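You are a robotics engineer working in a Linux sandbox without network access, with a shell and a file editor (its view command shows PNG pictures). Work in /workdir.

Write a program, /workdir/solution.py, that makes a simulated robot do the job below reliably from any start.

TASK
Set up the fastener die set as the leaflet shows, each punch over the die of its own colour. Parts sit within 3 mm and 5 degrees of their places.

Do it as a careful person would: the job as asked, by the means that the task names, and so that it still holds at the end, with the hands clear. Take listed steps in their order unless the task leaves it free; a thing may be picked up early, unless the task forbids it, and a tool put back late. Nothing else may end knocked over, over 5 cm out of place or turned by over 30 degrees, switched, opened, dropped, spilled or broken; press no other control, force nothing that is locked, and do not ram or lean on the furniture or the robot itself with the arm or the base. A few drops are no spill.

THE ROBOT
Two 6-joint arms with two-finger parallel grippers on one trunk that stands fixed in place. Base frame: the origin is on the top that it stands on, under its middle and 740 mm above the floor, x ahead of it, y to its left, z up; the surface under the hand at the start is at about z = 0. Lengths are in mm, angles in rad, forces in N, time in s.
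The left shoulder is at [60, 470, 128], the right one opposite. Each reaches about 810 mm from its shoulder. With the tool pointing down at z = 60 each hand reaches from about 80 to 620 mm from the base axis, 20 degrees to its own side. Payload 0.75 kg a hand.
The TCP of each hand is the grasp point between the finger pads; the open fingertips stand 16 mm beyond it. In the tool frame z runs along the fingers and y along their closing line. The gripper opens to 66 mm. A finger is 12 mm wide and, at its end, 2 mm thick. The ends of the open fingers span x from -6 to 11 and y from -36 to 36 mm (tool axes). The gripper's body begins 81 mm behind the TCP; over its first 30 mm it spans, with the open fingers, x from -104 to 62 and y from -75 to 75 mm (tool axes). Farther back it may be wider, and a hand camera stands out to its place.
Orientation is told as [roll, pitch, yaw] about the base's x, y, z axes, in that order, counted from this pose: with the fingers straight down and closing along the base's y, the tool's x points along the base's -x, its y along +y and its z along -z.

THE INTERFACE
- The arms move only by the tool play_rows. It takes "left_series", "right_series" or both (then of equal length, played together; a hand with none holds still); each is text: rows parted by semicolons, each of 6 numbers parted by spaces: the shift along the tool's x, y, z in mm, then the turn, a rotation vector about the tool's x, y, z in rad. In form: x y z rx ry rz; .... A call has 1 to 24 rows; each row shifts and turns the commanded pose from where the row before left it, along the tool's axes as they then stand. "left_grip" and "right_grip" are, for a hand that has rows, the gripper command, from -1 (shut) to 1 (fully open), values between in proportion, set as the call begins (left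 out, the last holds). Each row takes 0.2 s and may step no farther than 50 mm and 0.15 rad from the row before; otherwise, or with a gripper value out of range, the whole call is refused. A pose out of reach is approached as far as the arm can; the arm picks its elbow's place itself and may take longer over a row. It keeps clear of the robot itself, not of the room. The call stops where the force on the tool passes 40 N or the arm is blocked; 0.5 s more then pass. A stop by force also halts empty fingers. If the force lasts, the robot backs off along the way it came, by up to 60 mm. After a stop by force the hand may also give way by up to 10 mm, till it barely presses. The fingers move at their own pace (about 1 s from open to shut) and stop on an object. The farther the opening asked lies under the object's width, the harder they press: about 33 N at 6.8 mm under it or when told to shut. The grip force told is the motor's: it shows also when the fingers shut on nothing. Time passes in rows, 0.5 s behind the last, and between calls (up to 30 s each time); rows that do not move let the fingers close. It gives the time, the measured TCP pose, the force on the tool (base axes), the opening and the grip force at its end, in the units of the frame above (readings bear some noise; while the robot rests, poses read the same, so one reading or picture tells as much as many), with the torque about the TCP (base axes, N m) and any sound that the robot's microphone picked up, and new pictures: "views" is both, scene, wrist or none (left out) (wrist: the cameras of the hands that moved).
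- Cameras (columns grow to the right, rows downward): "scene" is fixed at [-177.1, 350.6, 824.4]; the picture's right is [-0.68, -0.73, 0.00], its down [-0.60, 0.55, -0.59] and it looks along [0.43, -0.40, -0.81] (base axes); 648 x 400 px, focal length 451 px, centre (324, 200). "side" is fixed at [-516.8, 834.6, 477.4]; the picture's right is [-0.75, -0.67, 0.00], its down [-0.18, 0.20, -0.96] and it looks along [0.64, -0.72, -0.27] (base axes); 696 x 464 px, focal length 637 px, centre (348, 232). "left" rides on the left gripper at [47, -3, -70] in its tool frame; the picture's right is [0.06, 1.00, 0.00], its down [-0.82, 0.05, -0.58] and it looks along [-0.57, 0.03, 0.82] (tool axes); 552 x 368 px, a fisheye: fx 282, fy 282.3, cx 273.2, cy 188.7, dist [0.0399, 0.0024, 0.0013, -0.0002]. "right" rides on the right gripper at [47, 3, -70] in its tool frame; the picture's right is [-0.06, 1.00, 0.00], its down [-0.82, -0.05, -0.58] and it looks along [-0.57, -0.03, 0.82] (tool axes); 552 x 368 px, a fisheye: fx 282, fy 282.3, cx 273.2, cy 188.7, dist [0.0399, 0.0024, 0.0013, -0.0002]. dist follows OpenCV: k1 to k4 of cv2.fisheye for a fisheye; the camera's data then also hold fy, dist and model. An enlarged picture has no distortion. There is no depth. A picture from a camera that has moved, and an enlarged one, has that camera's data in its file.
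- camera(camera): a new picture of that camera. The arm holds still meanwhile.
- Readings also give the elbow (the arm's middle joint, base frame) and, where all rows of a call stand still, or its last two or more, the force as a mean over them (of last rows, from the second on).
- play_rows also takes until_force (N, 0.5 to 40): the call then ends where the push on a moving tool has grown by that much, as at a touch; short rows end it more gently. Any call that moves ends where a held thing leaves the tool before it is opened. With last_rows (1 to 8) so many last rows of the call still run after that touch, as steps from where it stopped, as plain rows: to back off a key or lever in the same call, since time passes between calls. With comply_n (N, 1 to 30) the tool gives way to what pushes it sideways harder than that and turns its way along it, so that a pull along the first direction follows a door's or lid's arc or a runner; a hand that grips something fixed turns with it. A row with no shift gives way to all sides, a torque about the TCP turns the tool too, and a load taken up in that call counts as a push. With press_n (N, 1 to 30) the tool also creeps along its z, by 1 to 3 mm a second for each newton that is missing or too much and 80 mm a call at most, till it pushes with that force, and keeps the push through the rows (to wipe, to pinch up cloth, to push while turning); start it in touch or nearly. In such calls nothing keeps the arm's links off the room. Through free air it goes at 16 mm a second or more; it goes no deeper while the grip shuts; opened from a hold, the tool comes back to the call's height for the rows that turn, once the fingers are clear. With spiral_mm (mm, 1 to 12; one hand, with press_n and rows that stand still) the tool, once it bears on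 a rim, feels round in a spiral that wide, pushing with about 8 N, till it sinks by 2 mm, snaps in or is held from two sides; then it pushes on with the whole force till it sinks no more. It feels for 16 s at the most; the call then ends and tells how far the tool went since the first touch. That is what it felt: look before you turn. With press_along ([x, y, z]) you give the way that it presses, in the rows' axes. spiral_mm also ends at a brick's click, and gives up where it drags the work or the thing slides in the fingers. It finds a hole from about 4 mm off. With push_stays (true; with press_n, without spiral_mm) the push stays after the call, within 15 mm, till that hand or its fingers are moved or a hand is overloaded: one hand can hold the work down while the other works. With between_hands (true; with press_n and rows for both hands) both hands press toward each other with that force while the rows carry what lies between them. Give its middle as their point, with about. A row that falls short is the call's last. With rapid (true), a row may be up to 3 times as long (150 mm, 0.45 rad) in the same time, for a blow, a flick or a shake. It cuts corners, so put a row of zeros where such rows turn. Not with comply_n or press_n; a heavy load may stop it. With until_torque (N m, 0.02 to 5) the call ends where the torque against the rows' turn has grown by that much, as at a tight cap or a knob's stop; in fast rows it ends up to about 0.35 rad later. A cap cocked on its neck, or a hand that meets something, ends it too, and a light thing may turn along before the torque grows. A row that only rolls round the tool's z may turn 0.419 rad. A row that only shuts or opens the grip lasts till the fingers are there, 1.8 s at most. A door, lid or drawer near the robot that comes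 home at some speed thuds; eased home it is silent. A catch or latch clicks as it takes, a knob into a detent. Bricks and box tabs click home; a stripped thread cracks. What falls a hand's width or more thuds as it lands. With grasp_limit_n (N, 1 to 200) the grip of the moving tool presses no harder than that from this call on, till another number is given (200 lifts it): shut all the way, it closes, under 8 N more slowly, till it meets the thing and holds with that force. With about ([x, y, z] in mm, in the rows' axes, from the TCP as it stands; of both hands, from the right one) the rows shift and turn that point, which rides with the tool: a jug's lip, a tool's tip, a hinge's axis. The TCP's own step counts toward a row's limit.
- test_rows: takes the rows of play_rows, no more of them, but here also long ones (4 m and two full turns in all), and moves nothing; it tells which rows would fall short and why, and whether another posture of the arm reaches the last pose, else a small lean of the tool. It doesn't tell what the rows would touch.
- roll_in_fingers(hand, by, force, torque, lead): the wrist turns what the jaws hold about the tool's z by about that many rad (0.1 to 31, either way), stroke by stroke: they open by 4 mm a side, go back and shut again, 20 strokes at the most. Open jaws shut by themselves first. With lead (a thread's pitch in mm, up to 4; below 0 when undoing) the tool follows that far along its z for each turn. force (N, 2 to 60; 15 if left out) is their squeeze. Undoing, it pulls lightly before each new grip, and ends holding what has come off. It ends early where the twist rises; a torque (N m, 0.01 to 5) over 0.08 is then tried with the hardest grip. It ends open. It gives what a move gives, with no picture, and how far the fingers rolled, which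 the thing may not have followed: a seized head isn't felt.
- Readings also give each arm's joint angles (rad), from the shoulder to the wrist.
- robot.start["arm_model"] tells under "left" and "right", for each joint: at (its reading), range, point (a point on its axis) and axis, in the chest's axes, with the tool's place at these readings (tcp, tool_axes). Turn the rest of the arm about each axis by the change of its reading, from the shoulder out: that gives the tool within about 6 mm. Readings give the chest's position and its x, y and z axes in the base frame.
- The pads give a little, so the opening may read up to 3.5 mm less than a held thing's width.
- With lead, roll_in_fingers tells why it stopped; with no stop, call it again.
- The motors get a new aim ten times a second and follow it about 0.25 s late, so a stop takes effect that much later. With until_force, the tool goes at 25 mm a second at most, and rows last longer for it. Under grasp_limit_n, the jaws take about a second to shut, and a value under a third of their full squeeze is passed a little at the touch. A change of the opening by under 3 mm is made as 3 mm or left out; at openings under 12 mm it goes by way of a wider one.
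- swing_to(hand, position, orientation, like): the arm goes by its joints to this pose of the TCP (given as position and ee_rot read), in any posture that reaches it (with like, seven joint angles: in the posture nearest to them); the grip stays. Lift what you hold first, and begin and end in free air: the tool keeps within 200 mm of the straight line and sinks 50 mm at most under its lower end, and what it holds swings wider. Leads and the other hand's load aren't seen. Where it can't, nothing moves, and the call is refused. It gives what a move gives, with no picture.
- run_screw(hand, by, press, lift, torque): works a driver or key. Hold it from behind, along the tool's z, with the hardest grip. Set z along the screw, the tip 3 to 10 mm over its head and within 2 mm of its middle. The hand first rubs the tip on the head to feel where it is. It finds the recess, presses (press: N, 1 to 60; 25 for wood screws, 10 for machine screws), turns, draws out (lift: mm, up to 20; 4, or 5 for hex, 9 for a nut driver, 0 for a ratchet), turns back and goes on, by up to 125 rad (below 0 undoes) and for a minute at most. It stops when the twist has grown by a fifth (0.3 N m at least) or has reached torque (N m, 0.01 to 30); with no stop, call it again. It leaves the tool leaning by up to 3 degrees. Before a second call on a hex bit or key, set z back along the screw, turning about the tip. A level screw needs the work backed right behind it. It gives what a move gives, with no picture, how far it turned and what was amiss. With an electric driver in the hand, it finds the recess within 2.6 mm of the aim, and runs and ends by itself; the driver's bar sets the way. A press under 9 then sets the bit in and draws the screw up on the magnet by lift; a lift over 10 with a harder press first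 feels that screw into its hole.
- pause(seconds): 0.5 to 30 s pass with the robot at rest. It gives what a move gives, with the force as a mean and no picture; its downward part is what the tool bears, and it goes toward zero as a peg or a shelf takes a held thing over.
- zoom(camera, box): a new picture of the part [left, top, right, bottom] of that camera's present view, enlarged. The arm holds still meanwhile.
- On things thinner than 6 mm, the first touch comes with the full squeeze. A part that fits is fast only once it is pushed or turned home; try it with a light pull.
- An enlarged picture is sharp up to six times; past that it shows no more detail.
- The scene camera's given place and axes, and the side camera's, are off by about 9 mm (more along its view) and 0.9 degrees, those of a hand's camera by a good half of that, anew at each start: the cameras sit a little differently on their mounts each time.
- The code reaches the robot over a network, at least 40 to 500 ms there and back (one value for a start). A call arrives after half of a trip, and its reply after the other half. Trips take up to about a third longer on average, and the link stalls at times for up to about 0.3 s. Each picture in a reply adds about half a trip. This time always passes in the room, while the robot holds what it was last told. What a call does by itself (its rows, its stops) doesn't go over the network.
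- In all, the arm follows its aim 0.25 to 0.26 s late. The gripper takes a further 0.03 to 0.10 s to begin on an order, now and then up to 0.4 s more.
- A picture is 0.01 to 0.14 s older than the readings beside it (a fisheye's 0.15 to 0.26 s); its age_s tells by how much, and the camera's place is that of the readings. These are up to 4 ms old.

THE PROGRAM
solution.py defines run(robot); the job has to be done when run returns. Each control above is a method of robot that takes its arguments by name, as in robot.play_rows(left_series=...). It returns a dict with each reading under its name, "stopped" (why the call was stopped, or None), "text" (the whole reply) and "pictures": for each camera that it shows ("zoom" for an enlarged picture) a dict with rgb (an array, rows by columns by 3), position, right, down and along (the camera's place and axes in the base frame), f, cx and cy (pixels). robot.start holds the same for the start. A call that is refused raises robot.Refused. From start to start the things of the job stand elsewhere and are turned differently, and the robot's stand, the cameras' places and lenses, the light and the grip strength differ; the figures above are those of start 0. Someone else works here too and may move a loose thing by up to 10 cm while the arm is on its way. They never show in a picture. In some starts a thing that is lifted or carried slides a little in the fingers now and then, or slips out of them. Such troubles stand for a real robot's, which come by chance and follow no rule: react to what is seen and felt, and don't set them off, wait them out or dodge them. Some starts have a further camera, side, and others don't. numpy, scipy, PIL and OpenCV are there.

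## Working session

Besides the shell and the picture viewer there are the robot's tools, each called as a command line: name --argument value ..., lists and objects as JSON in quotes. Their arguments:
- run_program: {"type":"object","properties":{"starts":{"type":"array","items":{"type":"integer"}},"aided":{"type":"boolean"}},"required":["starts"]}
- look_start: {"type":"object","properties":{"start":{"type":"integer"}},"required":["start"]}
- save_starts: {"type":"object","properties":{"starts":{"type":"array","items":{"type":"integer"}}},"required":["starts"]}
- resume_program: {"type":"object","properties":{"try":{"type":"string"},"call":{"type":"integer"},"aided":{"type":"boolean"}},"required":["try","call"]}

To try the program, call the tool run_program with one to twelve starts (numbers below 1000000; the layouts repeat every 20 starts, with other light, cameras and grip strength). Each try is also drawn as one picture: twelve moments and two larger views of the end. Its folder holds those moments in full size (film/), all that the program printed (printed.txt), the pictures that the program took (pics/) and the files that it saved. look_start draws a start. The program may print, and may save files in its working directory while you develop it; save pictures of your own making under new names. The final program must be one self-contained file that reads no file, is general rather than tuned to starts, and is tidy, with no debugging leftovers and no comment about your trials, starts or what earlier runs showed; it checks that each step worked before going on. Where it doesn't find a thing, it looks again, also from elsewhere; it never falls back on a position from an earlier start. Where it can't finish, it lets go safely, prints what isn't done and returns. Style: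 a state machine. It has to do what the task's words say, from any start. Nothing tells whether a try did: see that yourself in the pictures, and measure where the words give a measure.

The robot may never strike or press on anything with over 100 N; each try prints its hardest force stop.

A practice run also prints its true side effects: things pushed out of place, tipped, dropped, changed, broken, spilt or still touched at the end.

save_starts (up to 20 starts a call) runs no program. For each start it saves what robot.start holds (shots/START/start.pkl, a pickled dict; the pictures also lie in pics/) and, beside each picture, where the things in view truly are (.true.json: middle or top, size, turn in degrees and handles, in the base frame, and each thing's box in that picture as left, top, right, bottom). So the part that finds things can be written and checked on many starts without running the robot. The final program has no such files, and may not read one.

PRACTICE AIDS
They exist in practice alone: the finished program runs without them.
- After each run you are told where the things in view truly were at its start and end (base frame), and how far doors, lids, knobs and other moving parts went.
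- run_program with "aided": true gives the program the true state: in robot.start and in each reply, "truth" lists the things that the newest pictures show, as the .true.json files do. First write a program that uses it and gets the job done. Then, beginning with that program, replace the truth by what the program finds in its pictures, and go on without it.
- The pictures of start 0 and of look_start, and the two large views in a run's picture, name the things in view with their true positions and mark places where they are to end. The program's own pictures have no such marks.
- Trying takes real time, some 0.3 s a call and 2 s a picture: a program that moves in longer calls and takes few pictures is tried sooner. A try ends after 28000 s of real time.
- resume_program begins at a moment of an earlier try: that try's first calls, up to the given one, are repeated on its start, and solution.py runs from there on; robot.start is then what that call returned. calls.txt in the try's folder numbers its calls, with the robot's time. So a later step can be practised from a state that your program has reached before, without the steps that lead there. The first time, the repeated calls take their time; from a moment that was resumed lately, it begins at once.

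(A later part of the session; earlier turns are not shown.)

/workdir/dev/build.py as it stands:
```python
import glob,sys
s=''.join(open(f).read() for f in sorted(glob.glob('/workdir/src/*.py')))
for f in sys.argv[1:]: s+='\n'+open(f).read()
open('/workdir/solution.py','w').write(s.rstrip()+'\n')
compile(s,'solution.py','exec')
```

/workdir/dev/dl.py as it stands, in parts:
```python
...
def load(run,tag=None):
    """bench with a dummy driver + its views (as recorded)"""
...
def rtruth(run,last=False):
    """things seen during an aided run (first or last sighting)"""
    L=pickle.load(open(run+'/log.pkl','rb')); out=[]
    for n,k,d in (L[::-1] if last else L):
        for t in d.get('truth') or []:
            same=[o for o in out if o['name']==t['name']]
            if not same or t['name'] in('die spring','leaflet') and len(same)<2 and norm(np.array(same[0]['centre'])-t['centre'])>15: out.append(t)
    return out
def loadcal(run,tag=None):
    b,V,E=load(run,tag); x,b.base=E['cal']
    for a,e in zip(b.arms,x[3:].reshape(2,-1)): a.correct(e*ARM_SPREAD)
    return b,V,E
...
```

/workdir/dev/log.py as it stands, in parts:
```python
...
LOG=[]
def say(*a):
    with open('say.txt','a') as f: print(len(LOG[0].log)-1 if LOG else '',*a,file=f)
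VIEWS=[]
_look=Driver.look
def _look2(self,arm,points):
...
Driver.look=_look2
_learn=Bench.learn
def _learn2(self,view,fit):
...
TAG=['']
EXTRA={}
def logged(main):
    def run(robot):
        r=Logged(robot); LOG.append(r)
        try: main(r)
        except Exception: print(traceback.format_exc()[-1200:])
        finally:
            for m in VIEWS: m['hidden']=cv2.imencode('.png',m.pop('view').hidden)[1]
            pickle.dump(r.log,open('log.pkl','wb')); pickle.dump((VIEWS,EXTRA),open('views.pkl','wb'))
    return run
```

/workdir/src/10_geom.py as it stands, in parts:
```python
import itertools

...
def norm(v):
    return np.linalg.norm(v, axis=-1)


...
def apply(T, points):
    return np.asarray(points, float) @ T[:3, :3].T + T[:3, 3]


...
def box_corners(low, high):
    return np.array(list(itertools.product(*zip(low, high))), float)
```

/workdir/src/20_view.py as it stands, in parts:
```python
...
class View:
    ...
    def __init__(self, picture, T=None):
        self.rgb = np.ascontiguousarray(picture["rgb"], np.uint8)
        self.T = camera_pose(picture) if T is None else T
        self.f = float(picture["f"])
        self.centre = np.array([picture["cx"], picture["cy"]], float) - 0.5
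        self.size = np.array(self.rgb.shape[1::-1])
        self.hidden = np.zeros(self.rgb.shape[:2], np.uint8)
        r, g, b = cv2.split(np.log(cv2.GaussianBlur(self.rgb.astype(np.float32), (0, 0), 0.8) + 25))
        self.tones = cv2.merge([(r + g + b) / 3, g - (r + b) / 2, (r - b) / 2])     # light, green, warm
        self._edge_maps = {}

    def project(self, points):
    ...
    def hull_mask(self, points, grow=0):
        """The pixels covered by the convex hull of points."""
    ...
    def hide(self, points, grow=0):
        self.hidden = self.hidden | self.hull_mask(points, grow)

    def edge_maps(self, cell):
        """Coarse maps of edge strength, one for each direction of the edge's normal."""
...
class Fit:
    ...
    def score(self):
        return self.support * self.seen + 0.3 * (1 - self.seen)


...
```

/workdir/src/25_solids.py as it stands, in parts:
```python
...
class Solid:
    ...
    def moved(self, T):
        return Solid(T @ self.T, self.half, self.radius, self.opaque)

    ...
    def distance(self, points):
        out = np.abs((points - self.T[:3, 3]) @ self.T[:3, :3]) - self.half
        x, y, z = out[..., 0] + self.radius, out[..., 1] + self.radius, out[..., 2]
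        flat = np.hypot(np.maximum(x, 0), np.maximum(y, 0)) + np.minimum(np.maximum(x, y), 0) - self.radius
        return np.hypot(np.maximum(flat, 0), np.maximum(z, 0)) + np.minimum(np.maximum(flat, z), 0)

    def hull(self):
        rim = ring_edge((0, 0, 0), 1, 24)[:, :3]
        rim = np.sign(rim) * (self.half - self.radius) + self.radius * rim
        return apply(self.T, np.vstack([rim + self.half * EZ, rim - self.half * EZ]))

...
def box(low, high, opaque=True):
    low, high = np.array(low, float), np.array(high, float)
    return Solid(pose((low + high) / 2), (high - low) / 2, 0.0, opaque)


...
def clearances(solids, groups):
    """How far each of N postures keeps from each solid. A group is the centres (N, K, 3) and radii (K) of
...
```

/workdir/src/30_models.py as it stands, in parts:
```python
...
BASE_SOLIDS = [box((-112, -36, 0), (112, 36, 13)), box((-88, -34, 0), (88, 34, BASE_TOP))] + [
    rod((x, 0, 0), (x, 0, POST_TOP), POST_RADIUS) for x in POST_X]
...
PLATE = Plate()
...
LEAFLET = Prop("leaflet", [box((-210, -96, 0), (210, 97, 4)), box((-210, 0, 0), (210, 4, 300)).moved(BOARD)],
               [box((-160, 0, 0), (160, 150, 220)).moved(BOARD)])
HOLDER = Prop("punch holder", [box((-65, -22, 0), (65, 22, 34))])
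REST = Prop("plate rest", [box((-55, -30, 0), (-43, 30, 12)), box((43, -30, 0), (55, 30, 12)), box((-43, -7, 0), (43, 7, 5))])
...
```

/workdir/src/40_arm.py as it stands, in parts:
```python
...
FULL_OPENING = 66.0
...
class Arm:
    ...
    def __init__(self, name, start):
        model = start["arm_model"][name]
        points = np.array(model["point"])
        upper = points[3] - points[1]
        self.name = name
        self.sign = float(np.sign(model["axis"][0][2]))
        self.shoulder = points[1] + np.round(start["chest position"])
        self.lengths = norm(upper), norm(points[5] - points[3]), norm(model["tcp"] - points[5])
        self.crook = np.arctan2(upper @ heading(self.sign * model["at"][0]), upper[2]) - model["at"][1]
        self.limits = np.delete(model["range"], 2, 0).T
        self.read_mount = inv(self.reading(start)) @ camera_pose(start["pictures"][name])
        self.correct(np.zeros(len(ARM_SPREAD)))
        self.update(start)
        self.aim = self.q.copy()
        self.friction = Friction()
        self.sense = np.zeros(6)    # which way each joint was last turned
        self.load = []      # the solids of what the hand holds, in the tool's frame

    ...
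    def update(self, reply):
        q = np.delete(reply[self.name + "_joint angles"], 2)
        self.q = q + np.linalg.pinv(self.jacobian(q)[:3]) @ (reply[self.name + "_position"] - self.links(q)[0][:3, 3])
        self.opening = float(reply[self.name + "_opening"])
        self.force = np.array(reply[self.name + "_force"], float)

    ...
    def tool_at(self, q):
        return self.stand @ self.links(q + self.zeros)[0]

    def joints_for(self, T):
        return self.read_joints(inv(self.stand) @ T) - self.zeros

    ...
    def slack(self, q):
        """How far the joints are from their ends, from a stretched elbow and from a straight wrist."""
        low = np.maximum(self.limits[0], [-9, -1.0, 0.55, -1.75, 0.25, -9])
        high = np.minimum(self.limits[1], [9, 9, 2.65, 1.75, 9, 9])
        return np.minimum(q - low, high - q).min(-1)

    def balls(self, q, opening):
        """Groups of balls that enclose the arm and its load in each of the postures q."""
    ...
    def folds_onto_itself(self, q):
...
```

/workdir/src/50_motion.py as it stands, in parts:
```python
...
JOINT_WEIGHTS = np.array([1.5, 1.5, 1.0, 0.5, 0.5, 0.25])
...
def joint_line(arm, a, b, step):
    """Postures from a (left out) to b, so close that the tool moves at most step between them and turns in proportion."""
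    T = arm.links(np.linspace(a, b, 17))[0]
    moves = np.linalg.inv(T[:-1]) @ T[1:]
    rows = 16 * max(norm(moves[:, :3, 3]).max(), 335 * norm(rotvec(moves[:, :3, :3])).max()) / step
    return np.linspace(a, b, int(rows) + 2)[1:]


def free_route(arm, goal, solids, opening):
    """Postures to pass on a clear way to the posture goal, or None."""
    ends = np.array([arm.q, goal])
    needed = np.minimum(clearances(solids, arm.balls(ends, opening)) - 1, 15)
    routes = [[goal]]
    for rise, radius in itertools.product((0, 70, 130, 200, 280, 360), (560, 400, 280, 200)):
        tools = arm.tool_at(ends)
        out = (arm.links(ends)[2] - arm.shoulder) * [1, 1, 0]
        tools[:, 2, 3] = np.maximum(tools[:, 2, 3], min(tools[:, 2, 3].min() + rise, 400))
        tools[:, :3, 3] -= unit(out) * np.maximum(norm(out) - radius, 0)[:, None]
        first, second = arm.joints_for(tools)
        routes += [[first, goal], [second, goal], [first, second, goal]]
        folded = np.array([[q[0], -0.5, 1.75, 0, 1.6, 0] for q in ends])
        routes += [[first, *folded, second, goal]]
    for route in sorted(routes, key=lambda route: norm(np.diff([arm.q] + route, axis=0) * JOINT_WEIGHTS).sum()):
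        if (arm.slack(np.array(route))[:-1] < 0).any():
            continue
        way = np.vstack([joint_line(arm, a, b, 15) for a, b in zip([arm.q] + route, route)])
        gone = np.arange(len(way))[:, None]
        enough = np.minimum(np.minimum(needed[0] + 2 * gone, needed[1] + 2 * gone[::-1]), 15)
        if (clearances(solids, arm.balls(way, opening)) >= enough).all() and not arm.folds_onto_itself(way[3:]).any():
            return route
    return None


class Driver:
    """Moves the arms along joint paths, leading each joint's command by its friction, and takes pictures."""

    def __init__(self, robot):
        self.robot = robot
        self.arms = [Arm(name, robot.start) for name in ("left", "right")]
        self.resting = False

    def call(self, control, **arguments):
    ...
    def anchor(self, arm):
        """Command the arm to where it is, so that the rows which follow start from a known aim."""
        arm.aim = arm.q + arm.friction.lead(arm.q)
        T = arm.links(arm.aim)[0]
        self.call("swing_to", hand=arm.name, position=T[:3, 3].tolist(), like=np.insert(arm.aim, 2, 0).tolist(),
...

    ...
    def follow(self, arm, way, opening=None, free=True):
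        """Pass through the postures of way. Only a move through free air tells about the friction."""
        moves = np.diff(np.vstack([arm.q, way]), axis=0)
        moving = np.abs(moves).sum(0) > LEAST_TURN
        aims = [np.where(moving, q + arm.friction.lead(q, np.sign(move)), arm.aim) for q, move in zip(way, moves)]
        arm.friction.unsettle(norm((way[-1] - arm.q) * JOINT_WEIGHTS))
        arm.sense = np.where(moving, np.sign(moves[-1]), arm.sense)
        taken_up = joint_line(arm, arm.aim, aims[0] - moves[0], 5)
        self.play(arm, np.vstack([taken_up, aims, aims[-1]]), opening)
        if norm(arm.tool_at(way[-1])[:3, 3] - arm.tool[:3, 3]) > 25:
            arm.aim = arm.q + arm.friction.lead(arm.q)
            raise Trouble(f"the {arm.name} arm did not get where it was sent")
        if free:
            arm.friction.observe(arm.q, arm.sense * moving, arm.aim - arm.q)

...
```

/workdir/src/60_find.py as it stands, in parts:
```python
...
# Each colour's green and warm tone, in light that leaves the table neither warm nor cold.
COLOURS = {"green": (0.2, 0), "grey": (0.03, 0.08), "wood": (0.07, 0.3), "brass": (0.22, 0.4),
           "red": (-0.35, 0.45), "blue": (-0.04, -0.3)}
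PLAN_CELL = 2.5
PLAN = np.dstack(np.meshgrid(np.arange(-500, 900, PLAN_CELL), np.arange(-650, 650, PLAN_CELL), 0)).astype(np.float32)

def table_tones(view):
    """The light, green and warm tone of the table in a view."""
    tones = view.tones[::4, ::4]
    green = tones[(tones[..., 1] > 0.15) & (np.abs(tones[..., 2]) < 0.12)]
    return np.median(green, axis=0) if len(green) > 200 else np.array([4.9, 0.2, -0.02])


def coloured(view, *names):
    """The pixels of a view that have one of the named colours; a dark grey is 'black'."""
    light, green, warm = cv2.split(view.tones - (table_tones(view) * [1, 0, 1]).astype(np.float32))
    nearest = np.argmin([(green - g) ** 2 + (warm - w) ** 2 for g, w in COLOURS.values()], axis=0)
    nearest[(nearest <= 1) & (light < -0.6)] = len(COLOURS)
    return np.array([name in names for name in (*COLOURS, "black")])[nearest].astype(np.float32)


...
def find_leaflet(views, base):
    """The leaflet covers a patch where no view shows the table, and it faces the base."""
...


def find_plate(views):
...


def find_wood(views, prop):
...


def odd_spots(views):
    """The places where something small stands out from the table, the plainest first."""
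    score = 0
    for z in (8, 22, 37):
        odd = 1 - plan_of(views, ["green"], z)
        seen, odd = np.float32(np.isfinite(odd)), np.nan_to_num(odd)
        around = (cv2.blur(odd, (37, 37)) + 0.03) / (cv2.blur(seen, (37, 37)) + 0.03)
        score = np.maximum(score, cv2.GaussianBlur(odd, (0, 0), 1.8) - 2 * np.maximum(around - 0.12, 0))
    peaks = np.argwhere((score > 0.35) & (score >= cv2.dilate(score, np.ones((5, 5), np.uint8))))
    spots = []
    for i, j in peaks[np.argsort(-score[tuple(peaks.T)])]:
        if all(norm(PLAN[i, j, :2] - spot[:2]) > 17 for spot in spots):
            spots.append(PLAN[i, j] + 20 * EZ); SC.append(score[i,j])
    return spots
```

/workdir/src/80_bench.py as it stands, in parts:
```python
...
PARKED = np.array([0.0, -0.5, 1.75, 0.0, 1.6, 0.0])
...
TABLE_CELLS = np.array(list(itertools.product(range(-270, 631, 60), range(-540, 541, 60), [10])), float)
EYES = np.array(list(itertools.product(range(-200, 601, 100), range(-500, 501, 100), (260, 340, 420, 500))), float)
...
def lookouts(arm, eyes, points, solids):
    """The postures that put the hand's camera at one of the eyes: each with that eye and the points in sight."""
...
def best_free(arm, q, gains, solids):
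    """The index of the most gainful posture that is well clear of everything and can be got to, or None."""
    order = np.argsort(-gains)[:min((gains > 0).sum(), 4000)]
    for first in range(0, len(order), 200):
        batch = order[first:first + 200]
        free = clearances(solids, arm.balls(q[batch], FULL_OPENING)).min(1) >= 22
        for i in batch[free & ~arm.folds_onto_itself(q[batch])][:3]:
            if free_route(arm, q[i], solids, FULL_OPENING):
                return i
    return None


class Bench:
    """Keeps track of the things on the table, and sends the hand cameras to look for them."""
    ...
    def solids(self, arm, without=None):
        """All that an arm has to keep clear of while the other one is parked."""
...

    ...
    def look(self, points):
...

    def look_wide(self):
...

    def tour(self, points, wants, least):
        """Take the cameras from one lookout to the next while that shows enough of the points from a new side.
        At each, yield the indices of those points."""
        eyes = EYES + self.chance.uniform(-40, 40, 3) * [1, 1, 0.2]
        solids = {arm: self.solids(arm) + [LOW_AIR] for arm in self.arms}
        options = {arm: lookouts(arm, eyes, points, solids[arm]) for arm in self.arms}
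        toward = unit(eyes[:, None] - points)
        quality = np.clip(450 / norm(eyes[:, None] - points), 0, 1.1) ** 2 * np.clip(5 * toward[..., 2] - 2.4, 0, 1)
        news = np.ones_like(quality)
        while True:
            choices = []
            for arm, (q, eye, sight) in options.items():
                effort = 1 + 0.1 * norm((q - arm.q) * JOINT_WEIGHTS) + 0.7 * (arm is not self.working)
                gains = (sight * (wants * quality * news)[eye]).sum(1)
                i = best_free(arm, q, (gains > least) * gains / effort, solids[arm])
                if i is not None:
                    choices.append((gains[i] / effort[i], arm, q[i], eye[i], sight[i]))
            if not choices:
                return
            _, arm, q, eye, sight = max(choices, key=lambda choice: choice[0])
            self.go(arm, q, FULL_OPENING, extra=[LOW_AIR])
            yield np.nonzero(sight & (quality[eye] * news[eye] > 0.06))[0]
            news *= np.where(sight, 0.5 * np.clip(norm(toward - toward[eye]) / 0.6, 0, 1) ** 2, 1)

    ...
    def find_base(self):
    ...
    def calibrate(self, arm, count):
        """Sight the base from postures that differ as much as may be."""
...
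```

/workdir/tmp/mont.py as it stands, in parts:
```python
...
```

View /workdir/tmp/a.png

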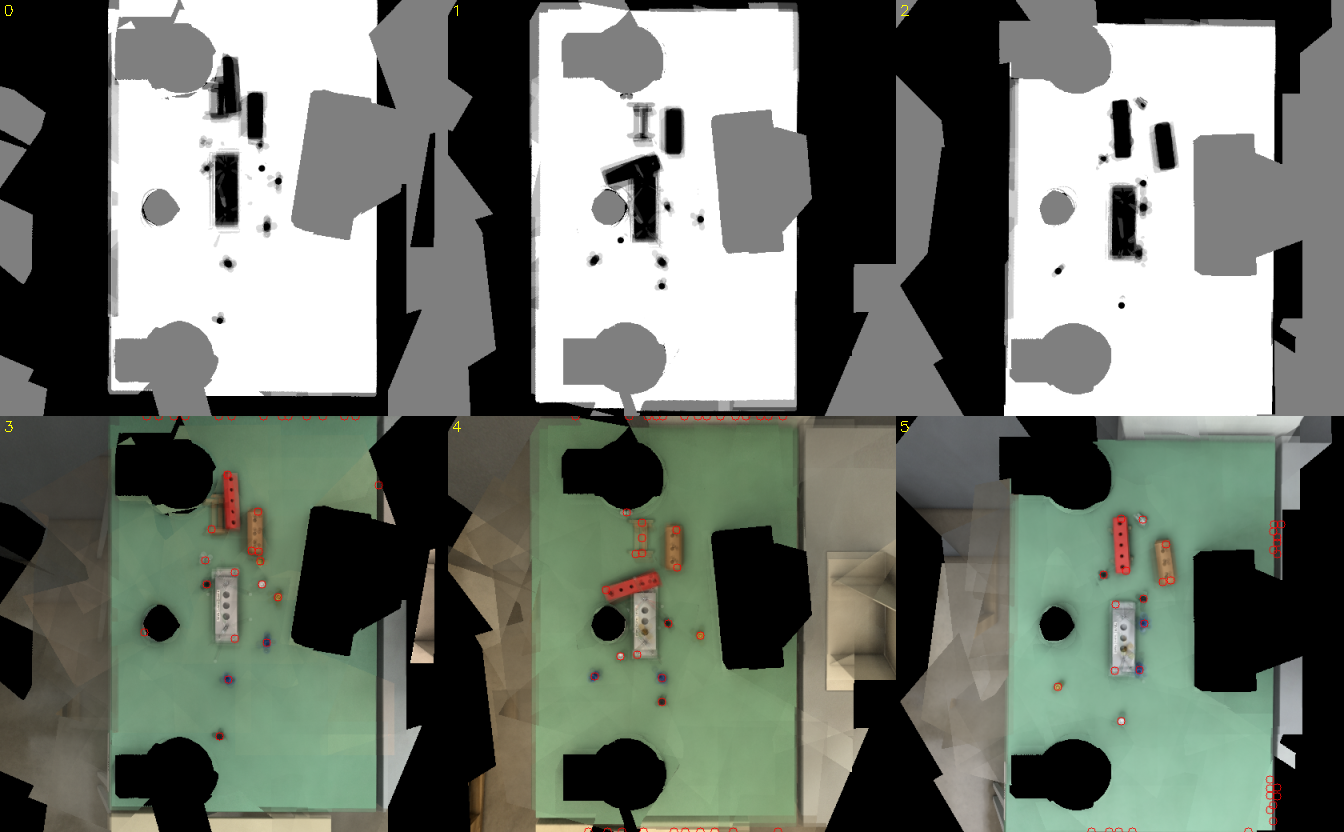

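```bash
cd /workdir && python - <<'E'
s=open('/workdir/src/60_find.py').read()
s=s.replace('''COLOURS = {"green": (0.2, 0), "grey": (0.03, 0.08), "wood": (0.07, 0.3), "brass": (0.22, 0.4),
           "red": (-0.35, 0.45), "blue": (-0.04, -0.3)}''','''COLOURS = [("green", 0.2, 0), ("grey", 0.02, -0.03), ("grey", 0.04, 0.1), ("wood", 0.07, 0.3), ("brass", 0.22, 0.4),
           ("red", -0.35, 0.45), ("blue", -0.04, -0.33)]''')
s=s.replace("(np.abs(tones[..., 2]) < 0.12)","(np.abs(tones[..., 2]) < 0.16)")
s=s.replace('''for g, w in COLOURS.values()], axis=0)
    nearest[(nearest <= 1) & (light < -0.6)] = len(COLOURS)
    return np.array([name in names for name in (*COLOURS, "black")])[nearest].astype(np.float32)''','''for _, g, w in COLOURS], axis=0)
    nearest[(nearest <= 2) & (light < -0.6)] = len(COLOURS)
    return np.float32([name in names for name, _, _ in COLOURS] + ["black" in names])[nearest]''')
s=s.replace('''    peaks = np.argwhere((score > 0.35) &''','''    score[WORK_AREA.distance(PLAN) > 0] = 0
    peaks = np.argwhere((score > 0.35) &''').replace("; SC.append(score[i,j])","")
s=s.replace('''PLAN_CELL = 2.5
''','''WORK_AREA = box((-320, -585, -1), (680, 585, 1))
PLAN_CELL = 2.5
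''')
open('/workdir/src/60_find.py','w').write(s)
s=open('/workdir/src/20_view.py').read()
s=s.replace('''        self.hidden = self.hidden | self.hull_mask(points, grow)
''','''        self.hidden = self.hidden | self.hull_mask(points, grow)
        self._edge_maps = {}
''')
open('/workdir/src/20_view.py','w').write(s)
E
cat > dev/e8.py <<'E'
def hide(V,solids,T,g):
    for v in V:
        for s in solids: v.hide(s.moved(T).hull(),g)
@logged
def run(robot):
    d=Driver(robot)
    for a in d.arms: d.anchor(a)
    b=Bench(d); TAG[0]='base'
    b.find_base()
    TAG[0]='cal'
    for a in sorted(d.arms,key=lambda a:a is not b.working): b.calibrate(a,5)
    TAG[0]='survey'; V=[]
    for _ in b.tour(TABLE_CELLS,1,10): V+=b.look_wide()
    f=find_leaflet(V,b.base); say('leaflet',f.support); assert f.support>.35
    b.leaflet=f.T; TAG[0]='cal2'
    for a in sorted(d.arms,key=lambda a:a is not b.working): b.calibrate(a,3)
    for v in V: v.T=v.arm.tool_at(v.q)@v.arm.mount
    hide(V,LEAFLET.solids,b.leaflet,5)
    pl=find_plate(V); hide(V,PLATE.solids,pl.T,2); say('plate',pl.support); W=[]
    for p in HOLDER,REST:
        f=find_wood(V,p); say(p.name,f.support)
        if f.support>.4: hide(V,p.solids,f.T,2); b.wood+=[s.moved(f.T) for s in p.solids]; W.append((p.name,f.T))
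    hide(V,BASE_SOLIDS,b.base,2)
    spots=np.array([pl.T[:3,3]]+odd_spots(V)[:16]+[apply(b.base,(x,0,30)) for x in(-100,-34,0,34,100)])
    EXTRA.update(spots=spots,leaflet=b.leaflet,plate=pl.T,wood=W); n=0
    for ks in b.tour(spots,1,.3):
        n+=1
        for k in ks:
            TAG[0]='spot%02d'%k
            b.look(apply(pl.T,box_corners((-95,-30,-7),(95,30,7))) if k==0 else spots[k]+30*np.vstack([np.eye(3),-np.eye(3)]))
    print(b.base[:2,3].round(),[len(s) for s in b.calibration.sightings.values()],len(spots),n,len(robot.log),round(time.process_time()))
E
python dev/build.py dev/log.py dev/e8.py
```

```text
(no output)
```

run_program --starts '[222,226,228,231,232,233,235,239,230,234]' --aided true

```text
start 222: the program ran to its end; ended at 269 s after 123 calls; force stops 0; side effects: none; picture: runs/011_start222/film.png
truly, at the start (base frame, mm): snap die middle [178.0, 332.0, 12.0], turned 155.0 degrees; snap punch middle [247.0, -407.0, 19.0], turned -100.0 degrees; eyelet die middle [264.0, 220.0, 12.0], turned 161.0 degrees; eyelet punch middle [88.0, 6.0, 16.0], turned -74.0 degrees; rivet die middle [174.0, -51.0, 12.0], turned 119.0 degrees; rivet punch middle [162.0, -118.0, 19.0], turned 117.0 degrees; die spring middle [133.0, 192.0, 20.0], turned -150.0 degrees; die spring middle [60.0, 95.0, 20.0], turned 90.0 degrees; punch plate middle [57.0, -288.0, 16.0], turned 29.0 degrees; leaflet middle [364.0, -62.0, 133.0], turned -91.0 degrees; punch holder middle [200.0, -340.0, 17.0], turned -90.0 degrees; plate rest middle [92.0, -312.0, 6.0], turned -89.0 degrees
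truly, at the end (base frame, mm): snap die middle [178.0, 332.0, 12.0], turned 155.0 degrees; snap punch middle [247.0, -407.0, 19.0], turned -100.0 degrees; eyelet die middle [264.0, 220.0, 12.0], turned 161.0 degrees; eyelet punch middle [88.0, 6.0, 16.0], turned -74.0 degrees; rivet die middle [174.0, -51.0, 12.0], turned 119.0 degrees; rivet punch middle [162.0, -118.0, 19.0], turned 117.0 degrees; die spring middle [133.0, 192.0, 20.0], turned -150.0 degrees; die spring middle [60.0, 95.0, 20.0], turned 90.0 degrees; punch plate middle [57.0, -288.0, 16.0], turned 29.0 degrees; plate rest middle [92.0, -312.0, 6.0], turned -89.0 degrees; punch holder middle [200.0, -340.0, 17.0], turned -90.0 degrees; leaflet middle [364.0, -62.0, 133.0], turned -91.0 degrees
Traceback (most recent call last):
  File "solution.py", line 1213, in run
    try: main(r)
         ~~~~^^^
  File "solution.py", line 1235, in run
    for a in sorted(d.arms,key=lambda a:a is not b.working): b.calibrate(a,3)
                                                             ~~~~~~~~~~~^^^^^
  File "solution.py", line 1174, in calibrate
    self.go(arm, q[i], FULL_OPENING, extra=[LOW_AIR])
    ~~~~~~~^^^^^^^^^^^^^^^^^^^^^^^^^^^^^^^^^^^^^^^^^^
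  File "solution.py", line 1102, in go
    self.park(other)
    ~~~~~~~~~^^^^^^^
  File "solution.py", line 1097, in park
    self.driver.travel(arm, PARKED, self.solids(arm) + others)
    ~~~~~~~~~~~~~~~~~~^^^^^^^^^^^^^^^^^^^^^^^^^^^^^^^^^^^^^^^^
  File "solution.py", line 831, in travel
    raise Trouble(f"the {arm.name} arm has no clear way")
<run_path>.Trouble: the right arm has no clear way

start 226: the program ran to its end; ended at 434 s after 243 calls; force stops 0; side effects: none; picture: runs/011_start226/film.png
truly, at the start (base frame, mm): snap die middle [152.0, 231.0, 12.0], turned -70.0 degrees; snap punch middle [331.0, -458.0, 19.0], turned 84.0 degrees; eyelet die middle [446.0, -167.0, 12.0], turned 82.0 degrees; eyelet punch middle [246.0, -262.0, 31.0], turned 29.0 degrees; rivet die middle [143.0, -56.0, 12.0], turned 148.0 degrees; rivet punch middle [358.0, -281.0, 19.0], turned 145.0 degrees; die spring middle [229.0, -120.0, 20.0], turned 79.0 degrees; die spring middle [185.0, 56.0, 20.0], turned 160.0 degrees; punch plate middle [232.0, -318.0, 7.0], turned -42.0 degrees; leaflet middle [386.0, 108.0, 133.0], turned -45.0 degrees; punch holder middle [417.0, -276.0, 17.0], turned -45.0 degrees; plate rest middle [368.0, -368.0, 6.0], turned -45.0 degrees
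truly, at the end (base frame, mm): snap die middle [152.0, 231.0, 12.0], turned -70.0 degrees; snap punch middle [331.0, -458.0, 19.0], turned 84.0 degrees; eyelet die middle [446.0, -167.0, 12.0], turned 82.0 degrees; eyelet punch middle [246.0, -262.0, 31.0], turned 29.0 degrees; rivet die middle [143.0, -56.0, 12.0], turned 148.0 degrees; rivet punch middle [358.0, -281.0, 19.0], turned 145.0 degrees; die spring middle [229.0, -120.0, 20.0], turned 79.0 degrees; die spring middle [185.0, 56.0, 20.0], turned 160.0 degrees; punch plate middle [232.0, -318.0, 7.0], turned -42.0 degrees; plate rest middle [368.0, -368.0, 6.0], turned -45.0 degrees; punch holder middle [417.0, -276.0, 17.0], turned -45.0 degrees
Traceback (most recent call last):
  File "solution.py", line 1213, in run
    try: main(r)
         ~~~~^^^
  File "solution.py", line 1245, in run
    for ks in b.tour(spots,1,.3):
              ~~~~~~^^^^^^^^^^^^
  File "solution.py", line 1136, in tour
    self.go(arm, q, FULL_OPENING, extra=[LOW_AIR])
    ~~~~~~~^^^^^^^^^^^^^^^^^^^^^^^^^^^^^^^^^^^^^^^
  File "solution.py", line 1102, in go
    self.park(other)
    ~~~~~~~~~^^^^^^^
  File "solution.py", line 1097, in park
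    self.driver.travel(arm, PARKED, self.solids(arm) + others)
    ~~~~~~~~~~~~~~~~~~^^^^^^^^^^^^^^^^^^^^^^^^^^^^^^^^^^^^^^^^
  File "solution.py", line 831, in travel
    raise Trouble(f"the {arm.name} arm has no clear way")
<run_path>.Trouble: the left arm has no clear way

start 228: the simulator could not run this start; take another

start 231: the program ran to its end; ended at 451 s after 232 calls; force stops 0; side effects: none; picture: runs/011_start231/film.png
truly, at the start (base frame, mm): snap die middle [357.0, 96.0, 12.0], turned -8.0 degrees; snap punch middle [476.0, -106.0, 19.0], turned 18.0 degrees; eyelet die middle [218.0, 54.0, 12.0], turned -179.0 degrees; eyelet punch middle [156.0, -132.0, 19.0], turned 143.0 degrees; rivet die middle [450.0, 96.0, 12.0], turned -106.0 degrees; rivet punch middle [430.0, -123.0, 19.0], turned -137.0 degrees; die spring middle [416.0, 12.0, 20.0], turned 131.0 degrees; die spring middle [127.0, 123.0, 20.0], turned 125.0 degrees; punch plate middle [459.0, -279.0, 7.0], turned -91.0 degrees; plate rest middle [211.0, -224.0, 6.0], turned -69.0 degrees; punch holder middle [400.0, -290.0, 17.0], turned -90.0 degrees; leaflet middle [608.0, 61.0, 133.0], turned -88.0 degrees
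truly, at the end (base frame, mm): snap die middle [357.0, 96.0, 12.0], turned -8.0 degrees; snap punch middle [476.0, -106.0, 19.0], turned 18.0 degrees; eyelet die middle [218.0, 54.0, 12.0], turned -179.0 degrees; eyelet punch middle [156.0, -132.0, 19.0], turned 143.0 degrees; rivet die middle [450.0, 96.0, 12.0], turned -106.0 degrees; rivet punch middle [430.0, -123.0, 19.0], turned -137.0 degrees; die spring middle [416.0, 12.0, 20.0], turned 131.0 degrees; die spring middle [127.0, 123.0, 20.0], turned 125.0 degrees; punch plate middle [459.0, -279.0, 7.0], turned -91.0 degrees; punch holder middle [400.0, -290.0, 17.0], turned -90.0 degrees; plate rest middle [211.0, -224.0, 6.0], turned -69.0 degrees
[308. -62.] [9, 8] 17 9 233 97

start 232: the program did not end by itself; ended at 304 s after 188 calls; force stops 0; side effects: none; picture: runs/011_start232/film.png
truly, at the start (base frame, mm): snap die middle [387.0, 138.0, 12.0], turned 114.0 degrees; snap punch middle [235.0, -223.0, 19.0], turned -11.0 degrees; eyelet die middle [260.0, -28.0, 12.0], turned 134.0 degrees; eyelet punch middle [222.0, -133.0, 19.0], turned 176.0 degrees; rivet die middle [185.0, -63.0, 12.0], turned 64.0 degrees; rivet punch middle [314.0, -159.0, 31.0], turned -40.0 degrees; die spring middle [176.0, 6.0, 20.0], turned 133.0 degrees; die spring middle [259.0, 104.0, 20.0], turned -101.0 degrees; punch plate middle [267.0, -326.0, 15.0], turned 171.0 degrees; plate rest middle [329.0, -295.0, 6.0], turned -86.0 degrees; punch holder middle [400.0, -290.0, 17.0], turned -90.0 degrees; leaflet middle [633.0, -56.0, 133.0], turned -101.0 degrees
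truly, at the end (base frame, mm): snap die middle [387.0, 138.0, 12.0], turned 114.0 degrees; snap punch middle [235.0, -223.0, 19.0], turned -11.0 degrees; eyelet die middle [260.0, -28.0, 12.0], turned 134.0 degrees; eyelet punch middle [222.0, -133.0, 19.0], turned 176.0 degrees; rivet die middle [185.0, -63.0, 12.0], turned 64.0 degrees; rivet punch middle [314.0, -159.0, 31.0], turned -40.0 degrees; die spring middle [176.0, 6.0, 20.0], turned 133.0 degrees; die spring middle [259.0, 104.0, 20.0], turned -101.0 degrees; punch plate middle [267.0, -326.0, 15.0], turned 171.0 degrees; plate rest middle [329.0, -295.0, 6.0], turned -86.0 degrees; punch holder middle [400.0, -290.0, 17.0], turned -90.0 degrees

start 233: the program ran to its end; ended at 394 s after 213 calls; force stops 0; side effects: none; picture: runs/011_start233/film.png
truly, at the start (base frame, mm): snap die middle [416.0, -46.0, 12.0], turned -128.0 degrees; snap punch middle [-235.0, 286.0, 19.0], turned 125.0 degrees; eyelet die middle [127.0, -7.0, 12.0], turned 100.0 degrees; eyelet punch middle [104.0, -53.0, 19.0], turned -90.0 degrees; rivet die middle [245.0, -42.0, 12.0], turned 44.0 degrees; rivet punch middle [-67.0, 100.0, 19.0], turned -141.0 degrees; die spring middle [153.0, -105.0, 20.0], turned -58.0 degrees; die spring middle [279.0, -238.0, 20.0], turned 100.0 degrees; punch plate middle [83.0, 252.0, 13.0], turned 25.0 degrees
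truly, at the end (base frame, mm): snap die middle [416.0, -46.0, 12.0], turned -128.0 degrees; snap punch middle [-235.0, 286.0, 19.0], turned 125.0 degrees; eyelet die middle [127.0, -7.0, 12.0], turned 100.0 degrees; eyelet punch middle [104.0, -53.0, 19.0], turned -90.0 degrees; rivet die middle [245.0, -42.0, 12.0], turned 44.0 degrees; rivet punch middle [-67.0, 100.0, 19.0], turned -141.0 degrees; die spring middle [153.0, -105.0, 20.0], turned -58.0 degrees; die spring middle [279.0, -238.0, 20.0], turned 100.0 degrees; punch plate middle [83.0, 252.0, 13.0], turned 25.0 degrees; plate rest middle [-85.0, 297.0, 6.0], turned 135.0 degrees; punch holder middle [-134.0, 205.0, 17.0], turned 135.0 degrees
[ 91. 106.] [9, 8] 15 9 214 99

start 235: the simulator could not run this start; take another

start 239: the program ran to its end; ended at 512 s after 234 calls; force stops 0; side effects: none; picture: runs/011_start239/film.png
truly, at the start (base frame, mm): snap die middle [260.0, 36.0, 12.0], turned 154.0 degrees; snap punch middle [146.0, -293.0, 24.0], turned -56.0 degrees; eyelet die middle [302.0, 9.0, 12.0], turned -131.0 degrees; eyelet punch middle [177.0, -352.0, 19.0], turned 43.0 degrees; rivet die middle [27.0, -215.0, 12.0], turned 120.0 degrees; rivet punch middle [322.0, -191.0, 19.0], turned -168.0 degrees; die spring middle [290.0, 146.0, 20.0], turned -170.0 degrees; die spring middle [268.0, 205.0, 20.0], turned 26.0 degrees; punch plate middle [252.0, -127.0, 7.0], turned 90.0 degrees; leaflet middle [487.0, -67.0, 133.0], turned -86.0 degrees; punch holder middle [250.0, -340.0, 17.0], turned -90.0 degrees; plate rest middle [141.0, -308.0, 6.0], turned -90.0 degrees
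truly, at the end (base frame, mm): snap die middle [260.0, 36.0, 12.0], turned 154.0 degrees; snap punch middle [146.0, -293.0, 24.0], turned -56.0 degrees; eyelet die middle [302.0, 9.0, 12.0], turned -131.0 degrees; eyelet punch middle [177.0, -352.0, 19.0], turned 43.0 degrees; rivet die middle [27.0, -215.0, 12.0], turned 120.0 degrees; rivet punch middle [322.0, -191.0, 19.0], turned -168.0 degrees; die spring middle [290.0, 146.0, 20.0], turned -170.0 degrees; die spring middle [268.0, 205.0, 20.0], turned 26.0 degrees; punch plate middle [252.0, -127.0, 7.0], turned 90.0 degrees; punch holder middle [250.0, -340.0, 17.0], turned -90.0 degrees; plate rest middle [141.0, -308.0, 6.0], turned -90.0 degrees
[ 160. -111.] [9, 8] 18 11 235 96

start 230: the program ran to its end; ended at 63 s after 29 calls; force stops 0; side effects: none; picture: runs/011_start230/film.png
truly, at the start (base frame, mm): snap die middle [232.0, -10.0, 12.0], turned -69.0 degrees; snap punch middle [523.0, -259.0, 19.0], turned 28.0 degrees; eyelet die middle [285.0, -126.0, 12.0], turned 99.0 degrees; eyelet punch middle [238.0, -98.0, 19.0], turned -53.0 degrees; rivet die middle [340.0, -176.0, 12.0], turned 27.0 degrees; rivet punch middle [189.0, -66.0, 19.0], turned 67.0 degrees; die spring middle [86.0, 47.0, 20.0], turned -173.0 degrees; die spring middle [12.0, 202.0, 20.0], turned -153.0 degrees; punch plate middle [290.0, -455.0, 10.0], turned 105.0 degrees; plate rest middle [288.0, -393.0, 6.0], turned -24.0 degrees; punch holder middle [417.0, -276.0, 17.0], turned -45.0 degrees; leaflet middle [673.0, 305.0, 133.0], turned 135.0 degrees; reel cheek middle [693.0, 608.0, 9.0], turned 135.0 degrees
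truly, at the end (base frame, mm): snap die middle [232.0, -10.0, 12.0], turned -69.0 degrees; snap punch middle [523.0, -259.0, 19.0], turned 28.0 degrees; eyelet die middle [285.0, -126.0, 12.0], turned 99.0 degrees; eyelet punch middle [238.0, -98.0, 19.0], turned -53.0 degrees; rivet die middle [340.0, -176.0, 12.0], turned 27.0 degrees; rivet punch middle [189.0, -66.0, 19.0], turned 67.0 degrees; die spring middle [86.0, 47.0, 20.0], turned -173.0 degrees; die spring middle [12.0, 202.0, 20.0], turned -153.0 degrees; punch plate middle [290.0, -455.0, 10.0], turned 105.0 degrees; plate rest middle [288.0, -393.0, 6.0], turned -24.0 degrees; punch holder middle [417.0, -276.0, 17.0], turned -45.0 degrees
Traceback (most recent call last):
  File "solution.py", line 1213, in run
    try: main(r)
         ~~~~^^^
  File "solution.py", line 1230, in run
    for a in sorted(d.arms,key=lambda a:a is not b.working): b.calibrate(a,5)
                                                             ~~~~~~~~~~~^^^^^
  File "solution.py", line 1174, in calibrate
    self.go(arm, q[i], FULL_OPENING, extra=[LOW_AIR])
    ~~~~~~~^^^^^^^^^^^^^^^^^^^^^^^^^^^^^^^^^^^^^^^^^^
  File "solution.py", line 1102, in go
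    self.park(other)
    ~~~~~~~~~^^^^^^^
  File "solution.py", line 1097, in park
    self.driver.travel(arm, PARKED, self.solids(arm) + others)
    ~~~~~~~~~~~~~~~~~~^^^^^^^^^^^^^^^^^^^^^^^^^^^^^^^^^^^^^^^^
  File "solution.py", line 831, in travel
    raise Trouble(f"the {arm.name} arm has no clear way")
<run_path>.Trouble: the left arm has no clear way

start 234: the program ran to its end; ended at 471 s after 228 calls; force stops 0; side effects: none; picture: runs/011_start234/film.png
truly, at the start (base frame, mm): snap die middle [297.0, -111.0, 12.0], turned -49.0 degrees; snap punch middle [523.0, -306.0, 19.0], turned -62.0 degrees; eyelet die middle [206.0, -31.0, 12.0], turned -17.0 degrees; eyelet punch middle [211.0, -342.0, 19.0], turned 10.0 degrees; rivet die middle [335.0, -198.0, 12.0], turned 40.0 degrees; rivet punch middle [447.0, -423.0, 19.0], turned 132.0 degrees; die spring middle [80.0, 140.0, 20.0], turned -139.0 degrees; die spring middle [-127.0, 94.0, 20.0], turned 75.0 degrees; punch plate middle [297.0, -402.0, 16.0], turned 59.0 degrees; plate rest middle [341.0, -395.0, 6.0], turned -36.0 degrees; punch holder middle [417.0, -276.0, 17.0], turned -45.0 degrees; leaflet middle [367.0, 118.0, 133.0], turned -46.0 degrees
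truly, at the end (base frame, mm): snap die middle [297.0, -111.0, 12.0], turned -49.0 degrees; snap punch middle [523.0, -306.0, 19.0], turned -62.0 degrees; eyelet die middle [206.0, -31.0, 12.0], turned -17.0 degrees; eyelet punch middle [211.0, -342.0, 19.0], turned 10.0 degrees; rivet die middle [335.0, -198.0, 12.0], turned 40.0 degrees; rivet punch middle [447.0, -423.0, 19.0], turned 132.0 degrees; die spring middle [80.0, 140.0, 20.0], turned -139.0 degrees; die spring middle [-127.0, 94.0, 20.0], turned 75.0 degrees; punch plate middle [297.0, -402.0, 16.0], turned 59.0 degrees; leaflet middle [367.0, 118.0, 133.0], turned -46.0 degrees
Traceback (most recent call last):
  File "solution.py", line 1213, in run
    try: main(r)
         ~~~~^^^
  File "solution.py", line 1245, in run
    for ks in b.tour(spots,1,.3):
              ~~~~~~^^^^^^^^^^^^
  File "solution.py", line 1136, in tour
    self.go(arm, q, FULL_OPENING, extra=[LOW_AIR])
    ~~~~~~~^^^^^^^^^^^^^^^^^^^^^^^^^^^^^^^^^^^^^^^
  File "solution.py", line 1102, in go
    self.park(other)
    ~~~~~~~~~^^^^^^^
  File "solution.py", line 1097, in park
    self.driver.travel(arm, PARKED, self.solids(arm) + others)
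    ~~~~~~~~~~~~~~~~~~^^^^^^^^^^^^^^^^^^^^^^^^^^^^^^^^^^^^^^^^
  File "solution.py", line 831, in travel
    raise Trouble(f"the {arm.name} arm has no clear way")
<run_path>.Trouble: the right arm has no clear way
```

```bash
cd /workdir; free -m | head -2; tail -3 runs/011_start232/printed.txt; python - <<'E'
s=open('/workdir/src/50_motion.py').read()
i=s.index('def free_route'); j=s.index('class Driver')
s=s[:i]+'''def apart(q, other):
    return norm((q - other) * JOINT_WEIGHTS)


def free_route(arm, goal, solids, opening, patience=1500):
    """Postures to pass on a clear way to the posture goal, or None: straight, lifted, or else found by search."""
    ends = np.array([arm.q, goal])
    needed = clearances(solids, arm.balls(ends, opening)) - 1

    def clear(*route):
        way = np.vstack([joint_line(arm, a, b, 15) for a, b in zip(route, route[1:])])
        from_ends = apart(way[:, None], ends)
        enough = np.minimum((needed + 40 * from_ends[..., None]).min(1), 15)
        return ((clearances(solids, arm.balls(way, opening)) >= enough).all()
                and not (arm.folds_onto_itself(way) & (from_ends.min(1) > 0.15)).any())

    def shortened(route):
        if len(route) == 1:
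            return []
        reach = next(k for k in range(len(route) - 1, 0, -1) if k == 1 or clear(route[0], route[k]))
        return [route[reach]] + shortened(route[reach:])

    if clear(*ends):
        return [goal]
    for rise in (40, 90, 160, 250):
        tools = arm.tool_at(ends)
        tools[:, 2, 3] = np.maximum(tools[:, 2, 3], tools[:, 2, 3].min() + rise)
        route = [arm.q, *np.clip(arm.joints_for(tools), *arm.limits), goal]
        if clear(*route):
            return shortened(route)
    trees, chance = ([[arm.q]], [[goal]]), np.random.default_rng(0)
    for attempt in range(patience):
        own, other = trees[attempt % 2], trees[1 - attempt % 2]
        aim = chance.uniform(*arm.limits)
        branch = own[np.argmin(apart(np.array([path[-1] for path in own]), aim))]
        q = branch[-1] + (aim - branch[-1]) * min(1, chance.uniform(0.1, 0.7) / apart(aim, branch[-1]))
        if clear(branch[-1], q):
            own.append(branch + [q])
            facing = other[np.argmin(apart(np.array([path[-1] for path in other]), q))]
            if clear(q, facing[-1]):
                route = (own[-1] + facing[::-1])[::-1 if attempt % 2 else 1]
                for _ in range(2):
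                    route = [arm.q] + shortened([q for a, b in zip(route, route[1:]) for q in np.linspace(a, b, 3, False)] + [goal])
                return route[1:]
    return None


'''+s[j:]
s=s.replace("norm((way[-1] - arm.q) * JOINT_WEIGHTS)","apart(way[-1], arm.q)")
open('/workdir/src/50_motion.py','w').write(s)
s=open('/workdir/src/40_arm.py').read()
s=s.replace('''        self.limits = np.delete(model["range"], 2, 0).T
''','''        self.limits = np.clip(np.delete(model["range"], 2, 0).T, *HANDY_RANGE)
''')
s=s.replace('''        """How far the joints are from their ends, from a stretched elbow and from a straight wrist."""
        low = np.maximum(self.limits[0], [-9, -1.0, 0.55, -1.75, 0.25, -9])
        high = np.minimum(self.limits[1], [9, 9, 2.65, 1.75, 9, 9])
        return np.minimum(q - low, high - q).min(-1)
''','''        return np.minimum(q - self.limits[0], self.limits[1] - q).min(-1)
''')
s=s.replace('''
PAD = ''','''# The joints keep away from a stretched elbow and a straight wrist.
HANDY_RANGE = np.array([[-np.inf, -1.0, 0.55, -1.75, 0.25, -np.inf], [np.inf, np.inf, 2.65, 1.75, np.inf, np.inf]])

PAD = ''',1)
open('/workdir/src/40_arm.py','w').write(s)
s=open('/workdir/src/80_bench.py').read()
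s=s.replace("norm((q - arm.q) * JOINT_WEIGHTS)","apart(q, arm.q)").replace("free_route(arm, q[i], solids, FULL_OPENING)","free_route(arm, q[i], solids, FULL_OPENING, 150)")
open('/workdir/src/80_bench.py','w').write(s)
s=open('/workdir/src/20_view.py').read()
s=s.replace('''        r, g, b = cv2.split(np.log(cv2.GaussianBlur(self.rgb.astype(np.float32), (0, 0), 0.8) + 25))
        self.tones = cv2.merge([(r + g + b) / 3, g - (r + b) / 2, (r - b) / 2])     # light, green, warm
        self._edge_maps = {}
''','''        self._edge_maps = {}

    @property
    @functools.lru_cache(maxsize=12)
    def tones(self):
        """How light, how green and how warm each pixel is."""
        r, g, b = cv2.split(np.log(cv2.GaussianBlur(self.rgb.astype(np.float32), (0, 0), 0.8) + 25))
        return cv2.merge([(r + g + b) / 3, g - (r + b) / 2, (r - b) / 2])
''')
open('/workdir/src/20_view.py','w').write(s)
s=open('/workdir/src/10_geom.py').read().replace("import itertools","import functools\nimport itertools")
open('/workdir/src/10_geom.py','w').write(s)
s=open('/workdir/dev/log.py').read()
i=s.index('_look=Driver.look'); j=s.index('_learn=Bench')
s=s[:i]+'''_look=Bench.look
def _look2(self,points):
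    v=_look(self,points); arm=v.arm; VIEWS.append(dict(arm=arm.name,q=v.q,T=v.T.copy(),opening=arm.opening,hidden=cv2.imencode('.png',v.hidden)[1],call=len(LOG[0].log)-1,tag=TAG[0])); v.index=len(VIEWS)-1; return v
Bench.look=_look2
cv2.setNumThreads(1)
'''+s[j:]
s=s.replace("""            for m in VIEWS: m['hidden']=cv2.imencode('.png',m.pop('view').hidden)[1]\n""","")
open('/workdir/dev/log.py','w').write(s)
E
cat > tmp/t.py <<'E'
exec(open('dev/dl.py').read())
import resource
for s in (222,226,230,234):
    r=f'runs/011_start{s}'; b,V,E=loadcal(r,'survey'); L=pickle.load(open(r+'/log.pkl','rb'))
    last=[d for n,k,d in L if 'left_position' in d][-1]
    for a in b.arms: a.update(last)
    if V: b.leaflet=find_leaflet(V,b.base).T
    a=max(b.arms,key=lambda a:apart(a.q,PARKED)); t=time.time(); R=free_route(a,PARKED,b.solids(a),66)
    print(s,a.q,np.array(R),round(time.time()-t,2),resource.getrusage(0).ru_maxrss//1000)
print(a.limits)
t=time.time(); lookouts(a,EYES,TABLE_CELLS,b.solids(a)); print(time.time()-t,resource.getrusage(0).ru_maxrss//1000)
E
python tmp/t.py
```

```text
               total        used        free      shared  buff/cache   available
Mem:            3984         268        3813          13          53        3716
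222 [ 2.57 -0.48  2.38 -0.85  1.56 -0.21] [[ 2.58 -0.41  1.46 -1.01  2.03 -0.93]
 [-0.   -0.25  1.03 -0.01  2.07 -0.04]
 [ 0.   -0.5   1.75  0.    1.6   0.  ]] 0.03 226
226 [ 2.26  0.43  1.19 -0.59  1.65 -2.74] [[ 2.72  0.36  1.25 -0.46  1.77 -1.61]
 [ 0.65 -0.49  1.88  0.19  1.68 -0.45]
 [ 0.   -0.5   1.75  0.    1.6   0.  ]] 0.35 250
230 [-0.58 -0.77  1.83  1.14  1.98  2.1 ] [[-0.09 -0.57  1.72  0.22  1.7   0.69]
 [ 0.   -0.5   1.75  0.    1.6   0.  ]] 0.06 250
234 [ 2.81 -0.55  2.31 -1.17  1.6  -2.09] [[ 2.34 -0.39  2.08 -1.11  1.47 -1.07]
 [-0.15 -0.42  1.84  0.2   1.51  0.06]
 [ 0.   -0.5   1.75  0.    1.6   0.  ]] 0.14 250
[[-3.05 -1.    0.55 -1.75  0.25 -3.05]
 [ 3.05  1.22  2.65  1.75  2.2   3.05]]
2.001378059387207 465
```

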